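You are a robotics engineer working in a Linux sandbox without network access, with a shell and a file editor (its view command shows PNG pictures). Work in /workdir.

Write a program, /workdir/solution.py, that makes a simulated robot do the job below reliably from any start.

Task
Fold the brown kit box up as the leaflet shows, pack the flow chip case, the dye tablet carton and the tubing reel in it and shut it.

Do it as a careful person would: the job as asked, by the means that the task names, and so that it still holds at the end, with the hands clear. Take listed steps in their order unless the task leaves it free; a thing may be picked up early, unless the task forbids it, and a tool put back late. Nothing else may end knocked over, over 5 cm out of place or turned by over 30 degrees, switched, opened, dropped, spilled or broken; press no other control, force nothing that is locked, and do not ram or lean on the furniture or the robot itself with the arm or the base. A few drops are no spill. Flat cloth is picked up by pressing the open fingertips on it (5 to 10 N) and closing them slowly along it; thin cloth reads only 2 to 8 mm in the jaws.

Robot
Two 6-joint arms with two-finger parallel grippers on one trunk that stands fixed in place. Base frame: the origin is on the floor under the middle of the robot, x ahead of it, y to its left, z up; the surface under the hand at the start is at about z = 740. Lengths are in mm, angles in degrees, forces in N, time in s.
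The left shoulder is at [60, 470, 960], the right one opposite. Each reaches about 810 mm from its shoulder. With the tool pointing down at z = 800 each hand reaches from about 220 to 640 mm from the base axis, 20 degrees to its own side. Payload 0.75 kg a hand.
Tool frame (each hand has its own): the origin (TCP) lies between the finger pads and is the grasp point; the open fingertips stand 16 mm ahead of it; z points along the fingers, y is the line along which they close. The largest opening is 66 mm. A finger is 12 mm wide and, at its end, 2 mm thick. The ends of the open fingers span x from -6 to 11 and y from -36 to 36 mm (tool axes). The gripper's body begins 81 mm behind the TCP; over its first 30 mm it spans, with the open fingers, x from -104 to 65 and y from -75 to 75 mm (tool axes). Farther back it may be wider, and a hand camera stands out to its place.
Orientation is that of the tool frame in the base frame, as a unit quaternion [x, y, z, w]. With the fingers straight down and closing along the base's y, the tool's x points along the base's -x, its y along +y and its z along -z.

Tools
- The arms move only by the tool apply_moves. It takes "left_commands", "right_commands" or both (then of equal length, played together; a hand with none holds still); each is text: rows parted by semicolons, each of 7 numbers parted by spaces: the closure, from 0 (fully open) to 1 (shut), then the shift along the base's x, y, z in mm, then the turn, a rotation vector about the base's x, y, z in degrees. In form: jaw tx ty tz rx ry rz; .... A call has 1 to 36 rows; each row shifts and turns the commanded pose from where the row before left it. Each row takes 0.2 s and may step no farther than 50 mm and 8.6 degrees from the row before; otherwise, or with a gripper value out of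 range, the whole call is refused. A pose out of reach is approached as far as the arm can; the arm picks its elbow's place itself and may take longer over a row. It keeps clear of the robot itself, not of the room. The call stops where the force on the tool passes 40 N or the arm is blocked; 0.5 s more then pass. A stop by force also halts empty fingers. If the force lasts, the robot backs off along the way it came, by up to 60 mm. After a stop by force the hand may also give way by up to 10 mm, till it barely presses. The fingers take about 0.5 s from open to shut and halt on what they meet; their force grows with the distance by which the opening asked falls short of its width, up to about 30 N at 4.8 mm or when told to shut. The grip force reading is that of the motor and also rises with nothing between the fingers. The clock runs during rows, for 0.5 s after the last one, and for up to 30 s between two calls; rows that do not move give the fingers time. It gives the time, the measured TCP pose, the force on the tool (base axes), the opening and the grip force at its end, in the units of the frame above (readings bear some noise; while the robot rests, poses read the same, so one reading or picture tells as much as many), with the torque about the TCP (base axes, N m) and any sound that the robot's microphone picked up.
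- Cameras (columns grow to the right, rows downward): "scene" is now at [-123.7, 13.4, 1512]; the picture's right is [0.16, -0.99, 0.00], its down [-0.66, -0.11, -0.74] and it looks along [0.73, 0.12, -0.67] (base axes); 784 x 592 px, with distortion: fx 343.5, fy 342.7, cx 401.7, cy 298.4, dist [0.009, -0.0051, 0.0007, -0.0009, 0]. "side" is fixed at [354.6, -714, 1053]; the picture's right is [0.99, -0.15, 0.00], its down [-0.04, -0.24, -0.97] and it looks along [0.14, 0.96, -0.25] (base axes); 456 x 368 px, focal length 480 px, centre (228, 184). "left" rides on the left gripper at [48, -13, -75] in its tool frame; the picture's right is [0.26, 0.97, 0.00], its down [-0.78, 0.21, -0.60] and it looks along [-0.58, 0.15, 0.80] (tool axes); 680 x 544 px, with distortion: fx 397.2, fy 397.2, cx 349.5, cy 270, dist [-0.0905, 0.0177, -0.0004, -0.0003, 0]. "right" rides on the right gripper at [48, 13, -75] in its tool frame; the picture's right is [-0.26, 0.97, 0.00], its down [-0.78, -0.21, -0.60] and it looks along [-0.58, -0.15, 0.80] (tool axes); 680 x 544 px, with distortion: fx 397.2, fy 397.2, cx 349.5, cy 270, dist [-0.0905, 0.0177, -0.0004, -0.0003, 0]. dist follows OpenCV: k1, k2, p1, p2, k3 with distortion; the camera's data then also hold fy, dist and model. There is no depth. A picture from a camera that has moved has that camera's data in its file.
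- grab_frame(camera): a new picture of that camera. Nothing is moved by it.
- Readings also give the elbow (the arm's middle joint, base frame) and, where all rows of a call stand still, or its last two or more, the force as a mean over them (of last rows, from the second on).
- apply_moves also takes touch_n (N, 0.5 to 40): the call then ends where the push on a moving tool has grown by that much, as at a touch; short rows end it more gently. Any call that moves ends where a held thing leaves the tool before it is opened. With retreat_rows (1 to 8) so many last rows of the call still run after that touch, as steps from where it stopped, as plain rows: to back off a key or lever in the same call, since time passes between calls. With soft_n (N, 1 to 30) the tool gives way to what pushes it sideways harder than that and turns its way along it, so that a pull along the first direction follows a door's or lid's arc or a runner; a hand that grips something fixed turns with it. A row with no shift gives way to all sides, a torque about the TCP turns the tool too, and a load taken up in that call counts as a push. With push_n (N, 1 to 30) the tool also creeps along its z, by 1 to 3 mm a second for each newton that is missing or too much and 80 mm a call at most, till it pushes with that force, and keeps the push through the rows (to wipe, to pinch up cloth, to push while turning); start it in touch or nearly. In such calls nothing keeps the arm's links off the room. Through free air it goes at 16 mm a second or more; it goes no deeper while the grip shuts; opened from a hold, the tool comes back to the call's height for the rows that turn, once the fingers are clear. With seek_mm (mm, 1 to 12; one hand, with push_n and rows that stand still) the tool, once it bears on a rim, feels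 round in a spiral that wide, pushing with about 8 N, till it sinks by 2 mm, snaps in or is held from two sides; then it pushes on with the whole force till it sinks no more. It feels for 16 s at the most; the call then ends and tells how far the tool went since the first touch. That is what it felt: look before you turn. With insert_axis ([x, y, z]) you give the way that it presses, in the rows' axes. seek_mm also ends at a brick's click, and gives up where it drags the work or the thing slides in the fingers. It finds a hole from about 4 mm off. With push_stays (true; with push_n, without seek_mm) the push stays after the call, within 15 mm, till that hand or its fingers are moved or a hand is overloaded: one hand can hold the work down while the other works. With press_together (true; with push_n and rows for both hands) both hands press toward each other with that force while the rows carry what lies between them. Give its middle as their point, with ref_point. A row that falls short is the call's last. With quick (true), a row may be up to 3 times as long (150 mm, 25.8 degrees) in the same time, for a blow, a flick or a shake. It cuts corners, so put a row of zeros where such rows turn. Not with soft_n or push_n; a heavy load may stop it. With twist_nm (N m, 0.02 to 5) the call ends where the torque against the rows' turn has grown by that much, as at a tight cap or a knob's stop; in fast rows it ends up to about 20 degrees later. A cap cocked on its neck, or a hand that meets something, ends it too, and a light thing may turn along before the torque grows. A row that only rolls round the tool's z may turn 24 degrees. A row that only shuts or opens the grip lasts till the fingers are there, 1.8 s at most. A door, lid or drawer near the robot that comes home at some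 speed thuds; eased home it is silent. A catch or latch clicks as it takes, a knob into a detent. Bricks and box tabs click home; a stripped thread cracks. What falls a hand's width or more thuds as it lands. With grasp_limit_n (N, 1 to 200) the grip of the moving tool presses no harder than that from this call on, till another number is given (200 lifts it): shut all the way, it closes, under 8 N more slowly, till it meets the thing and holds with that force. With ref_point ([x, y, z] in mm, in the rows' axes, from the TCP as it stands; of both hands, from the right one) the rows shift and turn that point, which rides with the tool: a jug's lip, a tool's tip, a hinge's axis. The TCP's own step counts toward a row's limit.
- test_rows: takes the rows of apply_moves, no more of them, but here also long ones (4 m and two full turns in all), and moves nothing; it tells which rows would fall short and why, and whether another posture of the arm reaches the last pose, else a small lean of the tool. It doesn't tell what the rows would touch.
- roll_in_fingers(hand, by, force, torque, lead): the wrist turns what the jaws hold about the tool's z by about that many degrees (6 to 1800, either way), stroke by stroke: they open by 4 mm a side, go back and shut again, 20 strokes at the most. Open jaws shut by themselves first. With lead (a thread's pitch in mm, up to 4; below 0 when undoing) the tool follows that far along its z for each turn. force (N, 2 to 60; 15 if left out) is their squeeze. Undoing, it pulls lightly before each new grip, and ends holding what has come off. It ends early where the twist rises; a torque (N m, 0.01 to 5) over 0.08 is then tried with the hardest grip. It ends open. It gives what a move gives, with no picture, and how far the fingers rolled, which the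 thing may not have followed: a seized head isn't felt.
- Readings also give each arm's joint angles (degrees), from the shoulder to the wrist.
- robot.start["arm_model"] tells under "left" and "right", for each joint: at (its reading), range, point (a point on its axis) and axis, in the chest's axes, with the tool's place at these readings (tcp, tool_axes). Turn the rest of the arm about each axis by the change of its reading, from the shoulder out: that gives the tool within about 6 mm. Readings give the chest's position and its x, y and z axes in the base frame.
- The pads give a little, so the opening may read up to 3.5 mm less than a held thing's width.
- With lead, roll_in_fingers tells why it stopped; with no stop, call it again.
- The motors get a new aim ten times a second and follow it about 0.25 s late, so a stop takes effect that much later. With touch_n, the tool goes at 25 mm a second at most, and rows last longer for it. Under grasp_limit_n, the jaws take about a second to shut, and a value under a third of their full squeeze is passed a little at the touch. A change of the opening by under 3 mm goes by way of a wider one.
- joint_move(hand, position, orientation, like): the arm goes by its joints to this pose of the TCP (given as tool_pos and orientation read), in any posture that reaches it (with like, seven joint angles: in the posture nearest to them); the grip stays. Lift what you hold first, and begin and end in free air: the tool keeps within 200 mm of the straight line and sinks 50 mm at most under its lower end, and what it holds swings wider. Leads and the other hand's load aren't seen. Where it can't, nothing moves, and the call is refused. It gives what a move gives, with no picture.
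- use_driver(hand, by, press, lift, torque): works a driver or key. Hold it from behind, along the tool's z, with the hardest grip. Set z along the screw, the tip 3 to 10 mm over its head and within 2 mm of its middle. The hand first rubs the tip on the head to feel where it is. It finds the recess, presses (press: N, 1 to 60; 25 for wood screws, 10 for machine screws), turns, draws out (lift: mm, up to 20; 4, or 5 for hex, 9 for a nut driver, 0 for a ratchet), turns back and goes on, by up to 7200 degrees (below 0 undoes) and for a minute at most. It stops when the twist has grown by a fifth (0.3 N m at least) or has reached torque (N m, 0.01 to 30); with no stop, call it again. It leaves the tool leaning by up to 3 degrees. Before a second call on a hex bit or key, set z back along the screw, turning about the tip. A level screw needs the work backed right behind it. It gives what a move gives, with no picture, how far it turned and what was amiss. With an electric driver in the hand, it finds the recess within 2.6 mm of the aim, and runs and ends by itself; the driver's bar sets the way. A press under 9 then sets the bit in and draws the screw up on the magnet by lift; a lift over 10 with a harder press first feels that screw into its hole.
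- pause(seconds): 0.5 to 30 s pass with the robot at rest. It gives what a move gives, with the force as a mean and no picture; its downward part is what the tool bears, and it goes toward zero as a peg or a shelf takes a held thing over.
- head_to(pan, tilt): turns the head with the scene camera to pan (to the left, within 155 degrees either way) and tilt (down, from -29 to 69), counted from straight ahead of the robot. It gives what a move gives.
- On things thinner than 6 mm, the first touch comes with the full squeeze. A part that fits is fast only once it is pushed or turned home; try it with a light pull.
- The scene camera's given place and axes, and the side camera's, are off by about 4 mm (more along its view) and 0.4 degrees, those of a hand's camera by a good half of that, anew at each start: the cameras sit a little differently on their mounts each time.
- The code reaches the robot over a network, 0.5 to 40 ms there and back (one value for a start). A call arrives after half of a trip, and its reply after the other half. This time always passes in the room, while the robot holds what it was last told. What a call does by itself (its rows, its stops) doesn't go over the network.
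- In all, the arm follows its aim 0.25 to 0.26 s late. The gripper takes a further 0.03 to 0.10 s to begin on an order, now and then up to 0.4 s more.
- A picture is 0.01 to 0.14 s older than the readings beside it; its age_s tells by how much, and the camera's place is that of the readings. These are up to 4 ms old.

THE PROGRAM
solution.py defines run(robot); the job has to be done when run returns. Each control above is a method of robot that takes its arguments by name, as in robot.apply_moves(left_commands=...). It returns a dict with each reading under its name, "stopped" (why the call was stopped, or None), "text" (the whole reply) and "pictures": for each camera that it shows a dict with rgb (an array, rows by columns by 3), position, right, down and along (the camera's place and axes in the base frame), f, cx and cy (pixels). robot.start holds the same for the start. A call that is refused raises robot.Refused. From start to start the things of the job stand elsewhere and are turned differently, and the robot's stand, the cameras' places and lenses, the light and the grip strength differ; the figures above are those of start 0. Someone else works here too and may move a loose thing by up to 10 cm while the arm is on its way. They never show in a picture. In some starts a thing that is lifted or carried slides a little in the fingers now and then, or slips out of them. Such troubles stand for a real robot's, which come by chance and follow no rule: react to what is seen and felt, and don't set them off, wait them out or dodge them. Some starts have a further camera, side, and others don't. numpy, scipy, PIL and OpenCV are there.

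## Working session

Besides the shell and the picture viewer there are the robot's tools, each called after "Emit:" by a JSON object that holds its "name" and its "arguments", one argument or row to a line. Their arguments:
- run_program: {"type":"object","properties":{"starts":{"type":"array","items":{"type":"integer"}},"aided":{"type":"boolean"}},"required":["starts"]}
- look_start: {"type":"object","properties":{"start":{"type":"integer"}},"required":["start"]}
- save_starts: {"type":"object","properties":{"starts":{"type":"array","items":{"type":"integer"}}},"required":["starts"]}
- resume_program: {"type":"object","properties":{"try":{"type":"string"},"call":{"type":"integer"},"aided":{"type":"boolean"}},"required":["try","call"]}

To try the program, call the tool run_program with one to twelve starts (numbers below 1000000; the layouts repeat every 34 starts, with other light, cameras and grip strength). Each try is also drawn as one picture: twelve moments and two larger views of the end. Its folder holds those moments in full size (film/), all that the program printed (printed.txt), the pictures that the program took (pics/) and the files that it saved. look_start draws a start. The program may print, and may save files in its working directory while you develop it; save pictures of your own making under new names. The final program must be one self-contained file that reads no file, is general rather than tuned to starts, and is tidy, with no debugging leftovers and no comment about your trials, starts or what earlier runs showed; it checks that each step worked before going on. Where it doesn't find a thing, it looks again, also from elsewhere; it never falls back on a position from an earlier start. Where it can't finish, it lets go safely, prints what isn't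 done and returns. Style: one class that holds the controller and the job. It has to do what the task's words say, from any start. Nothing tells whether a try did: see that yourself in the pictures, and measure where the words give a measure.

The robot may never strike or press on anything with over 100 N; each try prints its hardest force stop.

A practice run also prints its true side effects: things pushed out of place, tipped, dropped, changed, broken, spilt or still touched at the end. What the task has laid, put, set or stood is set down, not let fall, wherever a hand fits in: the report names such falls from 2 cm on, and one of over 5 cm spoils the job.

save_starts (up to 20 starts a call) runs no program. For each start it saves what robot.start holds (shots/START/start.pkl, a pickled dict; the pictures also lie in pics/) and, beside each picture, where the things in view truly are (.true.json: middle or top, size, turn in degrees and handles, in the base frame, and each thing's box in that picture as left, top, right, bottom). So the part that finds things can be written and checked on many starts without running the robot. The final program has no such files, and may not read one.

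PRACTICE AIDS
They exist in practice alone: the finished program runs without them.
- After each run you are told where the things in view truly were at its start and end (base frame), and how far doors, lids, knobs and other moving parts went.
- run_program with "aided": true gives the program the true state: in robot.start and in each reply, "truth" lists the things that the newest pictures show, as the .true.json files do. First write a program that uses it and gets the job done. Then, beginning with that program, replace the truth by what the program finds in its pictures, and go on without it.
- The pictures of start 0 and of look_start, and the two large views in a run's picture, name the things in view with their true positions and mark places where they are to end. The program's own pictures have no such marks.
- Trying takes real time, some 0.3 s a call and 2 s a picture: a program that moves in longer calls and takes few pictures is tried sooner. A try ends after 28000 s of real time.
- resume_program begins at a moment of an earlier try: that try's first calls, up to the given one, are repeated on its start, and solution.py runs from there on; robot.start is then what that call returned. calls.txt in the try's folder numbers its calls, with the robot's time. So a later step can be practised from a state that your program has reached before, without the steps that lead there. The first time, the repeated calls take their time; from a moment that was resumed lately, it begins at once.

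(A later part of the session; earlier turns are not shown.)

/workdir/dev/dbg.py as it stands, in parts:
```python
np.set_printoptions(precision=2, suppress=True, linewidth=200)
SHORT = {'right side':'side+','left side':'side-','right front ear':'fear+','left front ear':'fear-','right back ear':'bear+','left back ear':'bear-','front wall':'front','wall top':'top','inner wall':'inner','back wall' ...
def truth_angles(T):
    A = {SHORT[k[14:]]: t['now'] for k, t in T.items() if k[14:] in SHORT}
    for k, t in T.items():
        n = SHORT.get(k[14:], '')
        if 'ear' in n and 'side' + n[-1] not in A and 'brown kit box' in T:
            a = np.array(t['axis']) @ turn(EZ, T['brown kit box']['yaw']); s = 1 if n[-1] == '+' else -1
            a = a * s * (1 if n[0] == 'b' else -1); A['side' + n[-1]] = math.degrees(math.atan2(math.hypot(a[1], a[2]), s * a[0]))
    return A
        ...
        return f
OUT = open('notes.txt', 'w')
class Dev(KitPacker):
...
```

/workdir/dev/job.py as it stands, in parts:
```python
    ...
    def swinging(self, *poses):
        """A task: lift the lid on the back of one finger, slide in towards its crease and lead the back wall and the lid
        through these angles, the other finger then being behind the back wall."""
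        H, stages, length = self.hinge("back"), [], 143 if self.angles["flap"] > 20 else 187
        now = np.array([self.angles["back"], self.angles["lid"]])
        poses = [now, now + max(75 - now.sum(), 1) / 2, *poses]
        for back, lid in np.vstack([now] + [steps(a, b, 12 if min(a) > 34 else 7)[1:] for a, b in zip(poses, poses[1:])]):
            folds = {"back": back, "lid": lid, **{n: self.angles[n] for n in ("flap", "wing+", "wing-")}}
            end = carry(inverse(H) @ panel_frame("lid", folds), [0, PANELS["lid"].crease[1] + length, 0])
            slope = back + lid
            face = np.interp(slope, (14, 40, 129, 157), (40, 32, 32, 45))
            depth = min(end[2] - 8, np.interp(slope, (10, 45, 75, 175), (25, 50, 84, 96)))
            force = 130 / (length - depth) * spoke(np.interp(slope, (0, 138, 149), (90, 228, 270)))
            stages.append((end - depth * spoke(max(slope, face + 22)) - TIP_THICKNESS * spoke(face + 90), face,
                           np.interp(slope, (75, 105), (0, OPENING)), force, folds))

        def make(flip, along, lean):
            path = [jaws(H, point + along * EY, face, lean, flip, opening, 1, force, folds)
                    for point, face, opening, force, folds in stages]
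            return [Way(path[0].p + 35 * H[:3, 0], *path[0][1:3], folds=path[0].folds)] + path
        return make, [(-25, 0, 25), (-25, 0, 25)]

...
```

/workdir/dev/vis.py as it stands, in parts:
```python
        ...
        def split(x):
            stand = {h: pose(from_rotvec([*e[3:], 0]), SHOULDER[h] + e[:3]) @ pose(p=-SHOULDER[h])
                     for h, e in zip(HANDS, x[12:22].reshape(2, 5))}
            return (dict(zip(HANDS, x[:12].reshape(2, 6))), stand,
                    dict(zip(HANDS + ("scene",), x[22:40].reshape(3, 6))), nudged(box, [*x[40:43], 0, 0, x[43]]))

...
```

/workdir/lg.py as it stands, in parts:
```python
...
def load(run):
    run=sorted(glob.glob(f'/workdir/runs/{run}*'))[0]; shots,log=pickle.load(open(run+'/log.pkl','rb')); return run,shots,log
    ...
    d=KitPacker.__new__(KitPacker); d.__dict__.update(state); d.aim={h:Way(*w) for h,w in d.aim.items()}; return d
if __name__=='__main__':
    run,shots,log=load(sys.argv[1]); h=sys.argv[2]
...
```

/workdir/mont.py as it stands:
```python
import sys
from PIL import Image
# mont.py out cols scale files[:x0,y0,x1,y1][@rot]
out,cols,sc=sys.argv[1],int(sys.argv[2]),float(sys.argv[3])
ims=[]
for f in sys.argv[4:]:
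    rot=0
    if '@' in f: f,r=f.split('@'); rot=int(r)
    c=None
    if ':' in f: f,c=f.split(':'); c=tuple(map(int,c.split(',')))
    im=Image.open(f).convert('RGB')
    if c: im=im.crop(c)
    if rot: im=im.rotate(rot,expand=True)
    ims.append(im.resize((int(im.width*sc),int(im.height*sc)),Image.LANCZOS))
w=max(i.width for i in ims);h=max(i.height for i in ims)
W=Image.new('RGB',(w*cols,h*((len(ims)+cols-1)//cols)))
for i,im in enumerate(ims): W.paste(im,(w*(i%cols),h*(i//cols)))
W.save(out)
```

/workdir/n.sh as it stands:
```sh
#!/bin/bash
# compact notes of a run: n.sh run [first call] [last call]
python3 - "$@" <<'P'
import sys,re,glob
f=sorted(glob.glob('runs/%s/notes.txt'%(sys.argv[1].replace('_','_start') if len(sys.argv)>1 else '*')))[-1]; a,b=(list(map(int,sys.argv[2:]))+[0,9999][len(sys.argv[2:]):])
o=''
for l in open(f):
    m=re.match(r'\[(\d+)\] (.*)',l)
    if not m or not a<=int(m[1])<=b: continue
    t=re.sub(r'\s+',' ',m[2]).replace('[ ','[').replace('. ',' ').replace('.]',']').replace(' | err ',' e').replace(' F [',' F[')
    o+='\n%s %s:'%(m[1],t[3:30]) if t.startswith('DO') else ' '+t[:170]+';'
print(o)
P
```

```bash
cd /workdir && ./n.sh 048_7 | grep -E "roll_over|raise_front|fold_side" | cut -c1-1100; ./n.sh 048_13 | grep -E "roll_over|raise_front|fold_side" | cut -c1-1100; python3 -c "
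import pickle
sh,log=pickle.load(open('runs/048_start19/log.pkl','rb'))
import numpy as np
for i in list(range(364,381))+list(range(396,420)):
    k,kw,r=log[i]
    if k=='apply_moves': print(i+1, r.get('left_tool_pos'), r.get('left_force'), r.get('left_opening'))
"
```

```text
204 fold_side side+ 146: plan right 0.27 [-1 -3 1 -36 45]; peak back=0 bear+=-11 box=[410 -58 741 -7 0] fear+=-11 side+=140 e[3.6 -0.4 2 ] F[4 -2 8] o 46; => box=[410 -58 742 -7 0] fear+=-1 side+=83;
243 fold_side side- 146: plan left 0.29 [-1 -25 0 -31 34]; peak bear+=-1 bear-=-12 box=[410 -58 741 -7 0] fear-=-12 side-=140 e[-1.5 -1.4 2.1] F[-5 3 7] o 36; => bear-=-1 box=[411 -57 742 -7 0] fear-=-1 lid=17 side-=83;
354 raise_front: plan right 0.08 [1 0 20 0 42]; slipped 15.00; slipped 15.00; pried box=[415 -28 741 3 0] inner=1 side-=83 e[0.8 1.2 -0.1] F[2 1 -2] o 42; up fear+=90 front=90 inner=6 top=8 e[-0.1 -0.2 1.2] F[-2 -2 1] o 42; => box=[415 -28 742 3 0] fear+=88 front=44 inner=1 top=2;
403 roll_over: plan right 0.72 [1 -20 22 -11]; 100 box=[415 -29 741 3 0] fear+=98 fear-=98 front=91 inner=34 top=56 e[-0 -1.8 3 ] F[-4 -4 16] o 31; stop stopped in row 2 (right hand):; squeezed box=[416 -29 741 3 0] fear+=90 fear-=90 front=89 inner=110 side+=87 side-=87 e[1.4 3.7 4 ] F[-1 0 2] o 18; out box=[416 -28 741 3 0] front=90 inner=120 e[2.6 -5.3 -0.3] F[0 -1 1] o 12; in back=2 box=[416 -28 743 3 1] inner=118 top=61 e[3 7.3 8 ] F[-5 -2 7] o 13; out back=0 box=[416 -28 741 4 0] inner=120 top=56 e[3.2 -5.1 -1.3] F[-1 -2 3] o 12; in back=2 box=[416 -28 744 4 2] inner=118 side+=88 side-=88 top=61 e[3.8 7.6 8 ] F[-3 -3 7] o 12; out back=0 box=[416 -28 741 4 0] inner=120 top=56 e[3.4 -5 -1.7] F[0 -2 0] o 12; in back=2 box=[416 -27 744 3 2] inner=118 top=61 e[3.2 8.3 8.1] F[-4 -2 5] o 12; out back=0 box=[416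 -27 741 3 0] inner=120 top=56 e[3 -4.5 -1.9] F[0 0 1] o 12; in back=2 box=[415 -27 743 3 1] inner=118 top=61 e[2.2 8.7 7.3] F[-3 -2 6] o 12; => back=0 box=[415 -27 741 3 0] fear+=87 fear-=87 front=52 inner=71 side+=83 side-=84 top=34;
460 roll_over: plan right 0.72 [-1 -2 21 -7]; 100 fear+=117 fear-=115 front=83 inner=42 side+=88 side-=88 top=62 e[0.3 8 14.1] F[-12 -2 28] o 29; SETBACK a move ended early: stopped in row 2 (right hand): the force on the tool passed its limit at 40 N (the readings are from after the stop); the commanded pose is no; => box=[415 -10 742 3 0] fear-=89 front=52 inner=34 side+=83 side-=84 top=46;
489 roll_over: plan right 0.71 [-1 -19 20 -7]; 100 box=[415 -11 741 3 0] fear+=94 fear-=91 front=81 inner=50 side+=85 top=55 e[1.4 -1.8 1.1] F[-1 -2 7] o 31; squeezed fear+=90 fear-=90 front=89 inner=92 side+=88 side-=88 top=77 e[3.8 2.7 6.2] F[3 2 0] o 15; out front=90 inner=112 top=64 e[4 -5.8 3.3] F[0 -4 4] o 12; heard: click, click; in box=[415 -11 742 3 1] inner=100 top=81 e[3.8 7 9.4] F[-2 -4 6] o 13; => box=[415 -11 742 3 0] top=79;
211 fold_side side+ 146: plan right 0.88 [-1 25 0 7 37]; peak back=0 bear+=-13 box=[367 59 741 -178 0] fear+=-13 side+=141 e[1.3 0.6 0.7] F[7 5 7] o 39; => bear+=-1 box=[366 59 742 -178 0] fear+=-1 side+=83;
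248 fold_side side- 146: plan left 0.20 [1 9 14 40 37]; peak bear-=-9 box=[367 60 741 -178 0] fear-=-9 lid=15 side-=139 e[-4.9 0.2 2.2] F[-6 0 6] o 38; => fear-=-1 side-=82;
352 raise_front: plan left 0.12 [-1 0 20 0 42]; slipped 15.00; slipped 20.00; pried front=1 inner=1 e[-0.4 0.9 0.3] F[-2 1 0] o 42; up box=[369 65 741 -179 0] fear-=90 front=90 inner=6 top=7 e[-2.2 -1 1.4] F[1 -3 0] o 43; => box=[369 64 741 -179 0] fear-=89 front=44 inner=1 top=1;
404 roll_over: plan left 0.73 [-1 0 20 0]; 100 fear+=104 fear-=104 front=92 inner=14 side+=83 top=61 e[-1.4 -2.2 5.7] F[3 -6 19] o 30; SETBACK a move ended early: stopped in row 2 (left hand): the force on the tool passed its limit at 40 N (the readings are from after the stop); the commanded pose is now; => box=[369 62 741 -179 0] fear+=89 fear-=89 front=51 inner=12 lid=16 top=31;
436 roll_over: plan left 0.71 [-1 -4 20 -9]; 100 fear+=98 fear-=98 front=91 inner=27 side+=85 side-=85 top=66 e[0 -0.5 1.5] F[2 0 10] o 31; squeezed box=[369 63 741 -179 0] fear+=90 fear-=90 front=89 inner=63 side+=90 side-=90 top=97 e[-2 5.7 3.4] F[-3 5 -1] o 22; out inner=107 side+=88 side-=88 top=69 e[-2.5 -5.7 1.4] F[1 -1 1] o 12; heard: click, click; in box=[369 63 742 -179 1] front=90 inner=101 top=79 e[-2.5 6.5 6.7] F[2 -3 6] o 13; => box=[369 63 741 -179 0] front=90 inner=100;
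365 [370.8, 258.0, 818.9] [-0.1, -0.2, 1.4] 31.0
366 [371.7, 257.1, 791.8] [0.0, -0.2, 0.9] 31.0
367 [371.5, 245.2, 800.9] [-0.2, 0.3, -1.5] 31.0
368 [372.9, 230.2, 811.5] [0.3, 0.8, -1.8] 31.0
369 [373.3, 209.3, 818.9] [-1.0, 2.6, 0.2] 30.7
370 [374.6, 190.1, 823.6] [-0.7, 1.6, 0.7] 30.7
371 [375.5, 170.6, 825.8] [-2.1, 2.2, 1.9] 30.7
372 [375.4, 163.7, 824.3] [-2.1, 4.9, 3.9] 30.4
373 [376.1, 160.2, 820.4] [-1.6, 6.3, 2.4] 30.0
374 [376.4, 155.8, 819.1] [-0.6, 7.2, 4.4] 30.0
375 [376.3, 152.1, 816.1] [0.9, 4.4, 7.7] 30.7
376 [376.4, 149.4, 812.5] [1.3, 2.9, 7.6] 31.4
377 [376.4, 148.1, 809.3] [-0.2, 4.2, 14.2] 31.4
378 [376.6, 147.0, 808.4] [-5.6, 11.2, 23.1] 30.4
380 [377.0, 146.7, 807.9] [-9.2, 13.2, 29.2] 30.7
381 [378.1, 145.9, 808.8] [-1.0, 2.5, 6.8] 32.0
397 [374.2, 225.0, 833.9] [-0.9, 0.2, 0.8] 30.0
398 [372.6, 214.8, 809.1] [0.2, 0.2, 0.7] 30.0
399 [374.9, 202.7, 814.5] [-1.6, 1.4, 0.7] 30.0
400 [375.2, 192.5, 819.2] [-1.7, 1.5, 1.5] 30.0
401 [376.3, 181.4, 821.7] [-1.6, 1.8, 0.9] 30.0
402 [376.3, 169.4, 823.0] [-1.6, 2.4, -0.1] 30.0
403 [377.6, 157.0, 820.8] [-1.1, 1.8, 1.6] 30.0
404 [376.9, 152.8, 817.5] [-0.9, 3.1, 3.8] 30.0
405 [376.3, 151.2, 814.0] [0.3, 1.6, 6.6] 30.4
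406 [376.6, 149.0, 811.0] [-1.8, 1.3, 7.3] 30.7
407 [376.7, 146.7, 805.8] [-0.5, 0.3, 8.9] 31.0
408 [376.7, 145.9, 801.7] [-1.9, 0.6, 9.1] 31.0
410 [376.9, 144.9, 797.7] [-2.4, 1.5, 9.3] 30.7
411 [379.5, 140.8, 797.2] [-2.9, 3.0, 9.0] 30.4
412 [382.6, 135.1, 792.7] [-1.8, 1.7, 7.7] 30.4
413 [382.6, 133.3, 783.4] [0.2, 0.7, 4.4] 30.0
414 [382.1, 133.1, 777.2] [-2.4, 0.6, 4.8] 29.0
415 [381.9, 137.4, 775.8] [2.3, -4.9, -0.6] 21.4
417 [380.1, 140.6, 776.1] [-0.2, 0.2, 4.3] 19.1
419 [383.6, 135.2, 779.3] [-1.8, -2.6, 10.1] 24.8
```

```bash
cd /workdir && cat > pic.py <<'P'
# pic.py run call -> picture path
import sys,pickle,glob,os
def pics(run):
    run=run if 'start' in run else run.replace('_','_start')
    sh,log=pickle.load(open(f'/workdir/runs/{run}/log.pkl','rb'))
    fs=sorted(glob.glob(f'/workdir/runs/{run}/pics/*.png'),key=lambda f:int(os.path.basename(f).split('_')[0]))
    return sh,fs
if __name__=='__main__':
    sh,fs=pics(sys.argv[1]); fs=fs[len(fs)-len(sh):]
    for n in sys.argv[2:]:
        print(*[f for s,f in zip(sh,fs) if s['n']==int(n)])
P
python3 -c "
from pic import *
sh,fs=pics('048_19'); print(len(sh),len(fs)); print([os.path.basename(f) for f in fs[:12]], [(s['n'],s['name']) for s in sh[:8]])"; python3 pic.py 048_19 379 409
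```

```text
237 241
['000_scene.png', '000_left.png', '000_right.png', '000_side.png', '005_scene.png', '006_scene.png', '008_left.png', '011_left.png', '013_left.png', '016_left.png', '018_left.png', '021_left.png'] [(4, 'scene'), (5, 'scene'), (7, 'left'), (9, 'left'), (11, 'left'), (13, 'left'), (15, 'left'), (17, 'left')]
/workdir/runs/048_start19/pics/412_left.png
/workdir/runs/048_start19/pics/442_left.png
```

```bash
cd /workdir && python3 mont.py /tmp/m.png 2 0.9 $(python3 pic.py 048_19 379 409)
```

```text
(no output)
```

View /tmp/m.png

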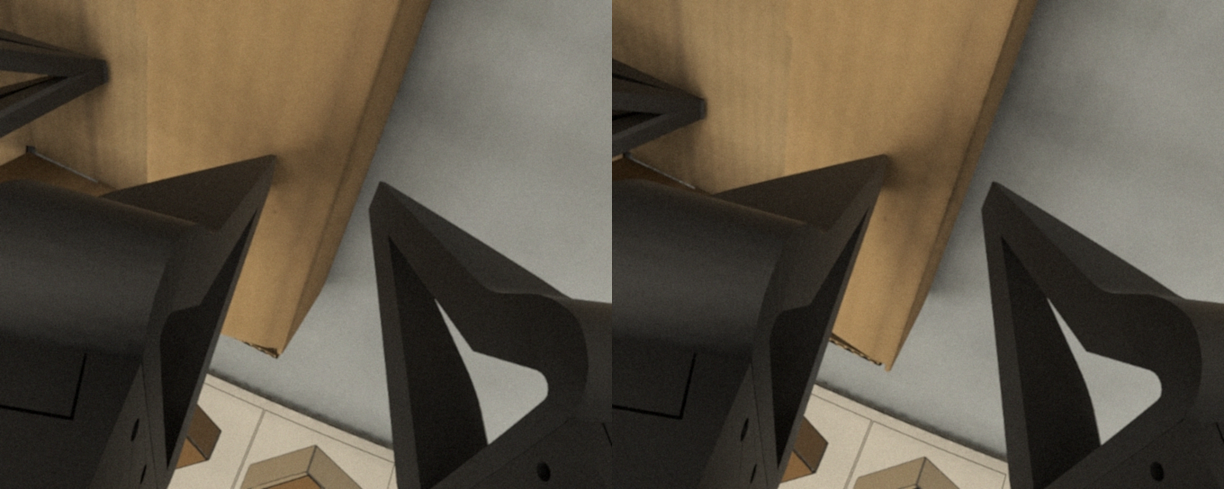

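```bash
cd /workdir && for s in 5 7 13; do ./n.sh 048_$s | grep -E "cock|start_side" | cut -c1-420; done; python3 -c "
import pickle
sh,log=pickle.load(open('runs/048_start5/log.pkl','rb'))
import numpy as np
for i in list(range(172,195)):
    k,kw,r=log[i]
    print(i+1, k[:5], [x[:1] for x in kw if 'comm' in x], r.get('left_tool_pos'), r.get('left_force'), r.get('left_opening'), r.get('right_force')) if k!='grab_frame' else print(i+1,kw)
"
```

```text
77 cock_lid 70: plan right 0.07 [1 0 20 0 45]; slipped 10.00; pried box=[393 45 741 176 0] flap=1 lid=7 e[-0.1 -0.8 0.5] F[-2 -1 -1] o 45; peak flap=3 lid=69 e[-1.1 1 2.3] F[2 3 -1] o 46; => box=[393 44 742 176 0] flap=1 lid=33;
118 start_side side+: plan left 0.10 [-1 -43 15 -25]; stop stopped in row 36 (left hand):; stop stopped in row 3 (left hand): ; forked back=-4 box=[401 40 773 174 13] lid=17 side+=73 e[3.3 1 -0.1] F[3 -2 0] o 5; => box=[401 43 743 174 0] lid=19 side+=39;
144 cock_lid 70: plan right 0.09 [1 0 20 0 45]; pried back=0 box=[401 43 741 174 0] e[0.2 -1.2 0.1] F[0 0 -1] o 65; peak box=[399 45 741 176 0] flap=2 lid=72 e[0.8 -7.2 3.6] F[2 3 -1] o 46; stop stopped in row 3 (right hand):; => box=[399 43 742 176 0] lid=31;
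172 start_side side-: plan left 0.39 [1 52 15 42]; forked back=-2 box=[377 41 769 -179 12] lid=14 e[1.3 1 0.3] F[-4 2 -1] o 3; => box=[377 44 742 -178 0] lid=20 side-=1;
194 start_side side-: plan left 0.11 [1 35 16 33]; forked back=-4 box=[373 41 761 -177 7] lid=11 side-=80 e[-2.3 0 1 ] F[-4 3 -1] o 4; => back=-2 box=[373 43 742 -177 0] lid=15 side-=40;
82 cock_lid 70: plan left 0.09 [-1 0 20 0 45]; slipped 15.00; pried box=[392 -59 741 -4 0] flap=1 lid=7 e[-0.6 -0.7 -0.2] F[2 -1 -2] o 46; peak flap=3 lid=70 e[-0.9 -0.3 1.4] F[-3 2 0] o 46; => box=[392 -59 742 -4 0] flap=1 lid=34;
124 start_side side+: plan right 0.09 [-1 -30 15 -36]; forked back=-3 box=[385 -53 776 -6 15] lid=17 side+=72 e[6.5 -5 3.4] F[4 1 0] o 5; => box=[384 -58 742 -7 0] lid=23 side+=35;
146 cock_lid 70: plan left 0.03 [-1 0 20 0 45]; pried back=0 box=[384 -58 741 -7 0] e[-0.4 0.1 -0.6] F[0 1 0] o 65; peak box=[383 -59 741 -8 0] flap=18 lid=77 e[-4.9 -14.3 3.5] F[-3 2 0] o 45; => box=[383 -57 742 -8 0] lid=28;
173 start_side side-: shift 1.10 [28 0 0] 0.10; slide right 0.07 [1 0 -150 0 0 0]; => box=[406 -58 742 -7 0] lid=33; plan right 0.16 [-1 -1 15 -3]; forked back=2 bear+=1 bear-=1 box=[411 -54 768 -6 13] lid=11 side-=79 e[-4.1 -0.8 0.3] F[-4 -7 2] o 4; => box=[410 -57 742 -6 0] lid=16 side-=39;
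75 cock_lid 70: plan right 0.08 [1 0 20 0 45]; slipped 15.00; pried box=[381 63 741 177 0] flap=1 lid=7 e[-0 -1 0.6] F[-2 -2 -2] o 46; peak box=[381 63 741 178 0] flap=3 lid=70 e[0.4 -1.6 0.5] F[1 2 -1] o 46; => box=[381 63 742 178 0] flap=1 lid=34;
118 start_side side+: plan left 0.21 [1 -52 15 -19]; forked box=[385 56 775 176 15] lid=16 side+=82 e[2.4 -2.4 -0.4] F[3 -5 2] o 4; stop stopped in row 5 (left hand): ; => box=[393 60 743 175 0] lid=21 side+=40;
141 cock_lid 70: plan right 0.12 [1 0 20 0 45]; pried box=[393 60 741 175 0] e[0.5 -0.5 -1.1] F[0 1 0] o 64; peak flap=14 lid=73 e[3.1 -7 1.5] F[0 3 -1] o 45; => box=[393 59 742 175 0] lid=31;
170 start_side side-: plan left 0.21 [1 52 15 41]; forked back=-3 box=[371 57 768 -179 11] lid=14 side-=1 e[-0.4 -0.3 1.2] F[-3 1 -2] o 3; => box=[370 60 742 -179 0] lid=19;
191 start_side side-: plan left 0.04 [1 30 15 36]; forked box=[367 58 758 -178 6] lid=10 side-=82 e[-2.5 -1.3 0.8] F[-3 3 -1] o 4; => box=[368 59 742 -179 0] lid=14 side-=40;
173 apply ['r'] [340.2, 345.1, 996.1] [-0.6, 0.3, 0.5] 65.9 [-1.0, -2.1, 0.8]
174 {'camera': 'scene'}
175 {'camera': 'left'}
176 apply ['r'] [340.2, 345.1, 996.2] [0.4, 0.0, -0.3] 65.9 [0.7, 0.4, 18.5]
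177 {'camera': 'scene'}
178 {'camera': 'left'}
179 apply ['l'] [511.9, 91.6, 801.6] [-3.8, 2.1, 1.5] 65.9 [0.9, 2.0, 17.7]
180 apply ['l'] [511.8, 90.6, 800.0] [-2.7, 2.0, 1.4] 65.9 [1.1, 0.9, 18.9]
181 apply ['l'] [487.0, 80.8, 833.6] [4.4, -2.5, -1.0] 2.6 [-0.7, 1.2, 18.3]
182 apply ['l'] [481.0, 80.2, 834.2] [3.9, -1.9, -1.1] 2.6 [-1.2, 1.7, 18.6]
183 {'camera': 'scene'}
184 apply ['l'] [513.4, 83.1, 815.5] [-4.6, 2.4, 1.2] 20.5 [-2.1, 2.7, 18.4]
185 apply ['l'] [522.6, 98.0, 843.1] [0.6, -0.1, -2.0] 45.4 [-0.6, 1.0, 17.4]
186 apply ['r'] [523.2, 98.0, 844.7] [-0.6, -0.1, -1.8] 45.4 [0.4, -1.0, -2.1]
187 apply ['l'] [340.7, 343.8, 994.9] [2.8, -1.9, 0.1] 64.3 [0.6, 0.9, -1.5]
188 apply ['l'] [340.1, 345.6, 995.0] [2.2, -1.5, 0.0] 64.3 [0.8, 0.3, -1.2]
189 joint [] [340.0, 345.7, 994.9] [-0.5, 0.2, -0.9] 64.3 [1.1, 0.5, -1.6]
190 apply ['r'] [340.4, 345.6, 995.3] [-0.6, -0.3, -0.1] 64.3 [1.1, 1.3, 0.2]
191 joint [] [340.4, 345.6, 995.3] [0.0, 0.4, 0.2] 64.3 [-0.2, -0.5, -0.3]
192 {'camera': 'scene'}
193 {'camera': 'left'}
194 {'camera': 'right'}
195 apply ['r'] [340.2, 345.6, 995.7] [0.9, 0.2, 0.5] 64.3 [-0.9, -1.0, 0.9]
```

```bash
cd /workdir && python3 - <<'P'
import pickle,numpy as np
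src=''.join(open('dev/'+f+'.py').read() for f in ('kin','ctl','vis','plan','job','main','dbg')).replace("open('notes.txt', 'w')","None"); exec(src)
for run in ('5','13','19','7'):
    sh,log=pickle.load(open(f'runs/048_start{run}/log.pkl','rb'))
    for a,s in zip(sh,sh[1:]):
        if s['state']['angles'].get('tipped') and 'track' in s and s['name']=='scene':
            b=s['truth']['brown kit box']; A=truth_angles(s['truth'])
            print(run,s['n'],'tilt',b['tilt'],{k:round(v,1) for k,v in A.items() if abs(v)>.5},{k[14:]:np.round(t['pivot']) for k,t in s['truth'].items() if k[14:] in('lid','lid flap','left side','back wall')})
P
python3 mont.py /tmp/m.png 2 2 $(for f in $(python3 pic.py 048_5 177 183); do echo $f:270,170,530,350; done)
```

```text
5 123 tilt 15 {'lid': 17.0, 'back': -2.4, 'flap': 1.4} {'lid': array([384., -84., 741.]), 'back wall': array([387., -35., 756.]), 'lid flap': array([ 375., -226.,  741.]), 'left side': array([474.,  33., 776.])}
5 177 tilt 16 {'lid': 18.1, 'back': -2.3, 'flap': 2.4, 'bear-': 0.9, 'side+': 38.9} {'lid': array([390., -86., 741.]), 'back wall': array([393., -38., 757.]), 'lid flap': array([ 379., -229.,  741.]), 'left side': array([480.,  30., 778.])}
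5 199 tilt 9 {'lid': 11.6, 'back': -2.4, 'flap': 2.4, 'bear-': 0.9, 'side+': 38.8, 'side-': 0.9} {'lid': array([381., -84., 741.]), 'back wall': array([380., -34., 752.]), 'lid flap': array([ 386., -227.,  741.]), 'left side': array([459.,  44., 764.])}
5 679 tilt 1 {'back': -0.8, 'lid': 1.4, 'bear+': 91.6, 'bear-': 91.9, 'wing+': 49.1, 'wing-': 49.1, 'flap': 45.6, 'side+': 88.8, 'side-': 88.8, 'inner': 97.0, 'top': 82.2} {'back wall': array([384., -24., 743.]), 'lid': array([386., -75., 741.]), 'lid flap': array([ 394., -218.,  741.]), 'left side': array([461.,  56., 743.])}
5 718 tilt 0 {'wing+': 93.4, 'back': -0.6, 'bear+': 91.6, 'bear-': 91.8, 'wing-': 49.0, 'flap': 45.6, 'side+': 88.8, 'side-': 88.8, 'inner': 96.9, 'fear+': 89.6} {'back wall': array([383., -24., 742.]), 'lid': array([385., -75., 741.]), 'lid flap': array([ 392., -218.,  741.]), 'left side': array([461.,  57., 742.])}
5 758 tilt 0 {'back': -0.6, 'bear+': 91.6, 'wing+': 93.4, 'bear-': 91.8, 'wing-': 93.1, 'flap': 45.6, 'side+': 88.8, 'side-': 88.8, 'inner': 96.9, 'fear+': 89.6} {'back wall': array([383., -25., 742.]), 'lid': array([386., -76., 741.]), 'lid flap': array([ 394., -219.,  741.]), 'left side': array([461.,  56., 742.])}
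13 123 tilt 15 {'lid': 17.4, 'back': -2.4, 'flap': 1.4} {'lid': array([376., -66., 741.]), 'back wall': array([378., -18., 757.]), 'lid flap': array([ 368., -209.,  741.]), 'left side': array([464.,  52., 777.])}
13 175 tilt 16 {'lid': 18.0, 'back': -2.3, 'flap': 13.7, 'bear-': 0.6, 'side+': 39.7} {'lid': array([381., -68., 741.]), 'back wall': array([386., -20., 757.]), 'lid flap': array([ 369., -211.,  741.]), 'left side': array([473.,  46., 778.])}
13 196 tilt 8 {'lid': 10.8, 'back': -2.4, 'flap': 13.6, 'bear-': 0.6, 'side+': 39.6, 'side-': 1.3} {'lid': array([372., -68., 741.]), 'back wall': array([372., -18., 751.]), 'lid flap': array([ 374., -211.,  741.]), 'left side': array([452.,  59., 762.])}
13 649 tilt 0 {'back': -2.0, 'lid': 2.3, 'bear-': 91.1, 'bear+': 93.2, 'wing-': 48.9, 'wing+': 49.0, 'flap': 43.6, 'side-': 88.8, 'side+': 88.8, 'inner': 97.4, 'top': 81.7} {'back wall': array([379., -14., 743.]), 'lid': array([379., -65., 741.]), 'lid flap': array([ 381., -208.,  741.]), 'left side': array([459.,  63., 744.])}
13 688 tilt 0 {'back': -2.0, 'lid': 1.5, 'bear-': 91.1, 'wing-': 48.9, 'bear+': 93.1, 'wing+': 91.6, 'flap': 43.6, 'side-': 88.8, 'side+': 88.8, 'inner': 97.4, 'fear-': 89.6} {'back wall': array([379., -15., 743.]), 'lid': array([379., -66., 741.]), 'lid flap': array([ 381., -209.,  741.]), 'left side': array([459.,  63., 742.])}
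13 727 tilt 0 {'back': -2.0, 'lid': 1.5, 'bear+': 93.1, 'wing+': 91.6, 'bear-': 91.1, 'wing-': 93.6, 'side+': 88.8, 'flap': 43.6, 'side-': 88.8, 'inner': 97.4, 'fear+': 89.6} {'back wall': array([378., -15., 743.]), 'lid': array([379., -66., 741.]), 'lid flap': array([ 380., -209.,  741.]), 'left side': array([459.,  62., 742.])}
19 112 tilt 15 {'lid': 17.6, 'back': -2.3, 'flap': 1.4} {'lid': array([377., -58., 741.]), 'back wall': array([377.,  -9., 757.]), 'lid flap': array([ 377., -201.,  741.]), 'left side': array([458.,  65., 777.])}
19 161 tilt 16 {'lid': 18.2, 'back': -2.4, 'flap': 16.9, 'side+': 39.5} {'lid': array([379., -65., 741.]), 'back wall': array([379., -17., 757.]), 'lid flap': array([ 379., -208.,  741.]), 'left side': array([461.,  57., 778.])}
19 619 tilt 1 {'back': -2.2, 'lid': 1.7, 'bear-': 93.1, 'bear+': 93.1, 'wing-': 48.8, 'wing+': 48.7, 'flap': 44.5, 'side-': 88.9, 'side+': 88.9, 'inner': 96.0, 'top': 83.1} {'back wall': array([357., -53., 743.]), 'lid': array([ 360., -104.,  741.]), 'lid flap': array([ 367., -247.,  741.]), 'left side': array([434.,  28., 742.])}
19 657 tilt 0 {'back': -2.0, 'lid': 1.6, 'bear+': 93.1, 'wing+': 93.6, 'bear-': 93.1, 'wing-': 48.7, 'flap': 44.5, 'side+': 88.8, 'side-': 88.8, 'inner': 96.0, 'top': 83.1} {'back wall': array([357., -54., 743.]), 'lid': array([ 360., -105.,  741.]), 'lid flap': array([ 369., -248.,  741.]), 'left side': array([434.,  27., 742.])}
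19 693 tilt 0 {'back': -2.0, 'lid': 1.6, 'bear+': 93.1, 'wing+': 93.6, 'bear-': 93.0, 'wing-': 96.3, 'side+': 88.8, 'flap': 44.5, 'side-': 88.8, 'inner': 96.0, 'fear+': 89.6} {'back wall': array([359., -57., 743.]), 'lid': array([ 361., -108.,  741.]), 'lid flap': array([ 367., -250.,  741.]), 'left side': array([437.,  23., 742.])}
7 129 tilt 15 {'lid': 17.4, 'back': -2.4, 'flap': 1.4} {'lid': array([402.,  69., 741.]), 'back wall': array([398.,  20., 757.]), 'lid flap': array([413., 211., 741.]), 'left side': array([311., -47., 777.])}
7 189 tilt 17 {'lid': 19.1, 'flap': 17.6, 'back': -2.2, 'side+': 34.7} {'lid': array([422.,  70., 741.]), 'lid flap': array([439., 212., 741.]), 'back wall': array([416.,  22., 758.]), 'left side': array([326., -41., 780.])}
```

View /tmp/m.png

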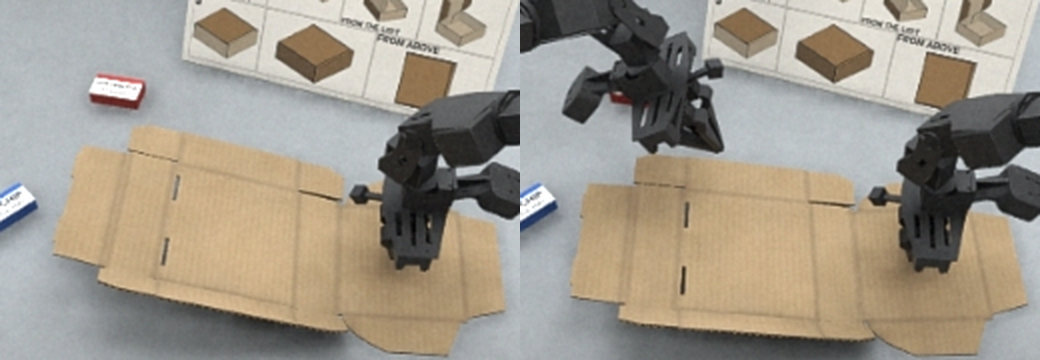

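```bash
cd /workdir && f() { python3 pic.py $1 $2; }; python3 mont.py /tmp/m.png 3 1.0 $(f 048_19 356):180,120,620,440 $(f 048_19 357):130,200,570,520 $(f 048_19 358):130,200,570,520 $(f 048_5 783):180,120,620,440 $(f 048_5 784):130,200,570,520 $(f 048_5 785):130,200,570,520 $(f 048_7 458):180,120,620,440 $(f 048_7 459):130,200,570,520 $(f 048_7 460):130,200,570,520
```

```text
(no output)
```

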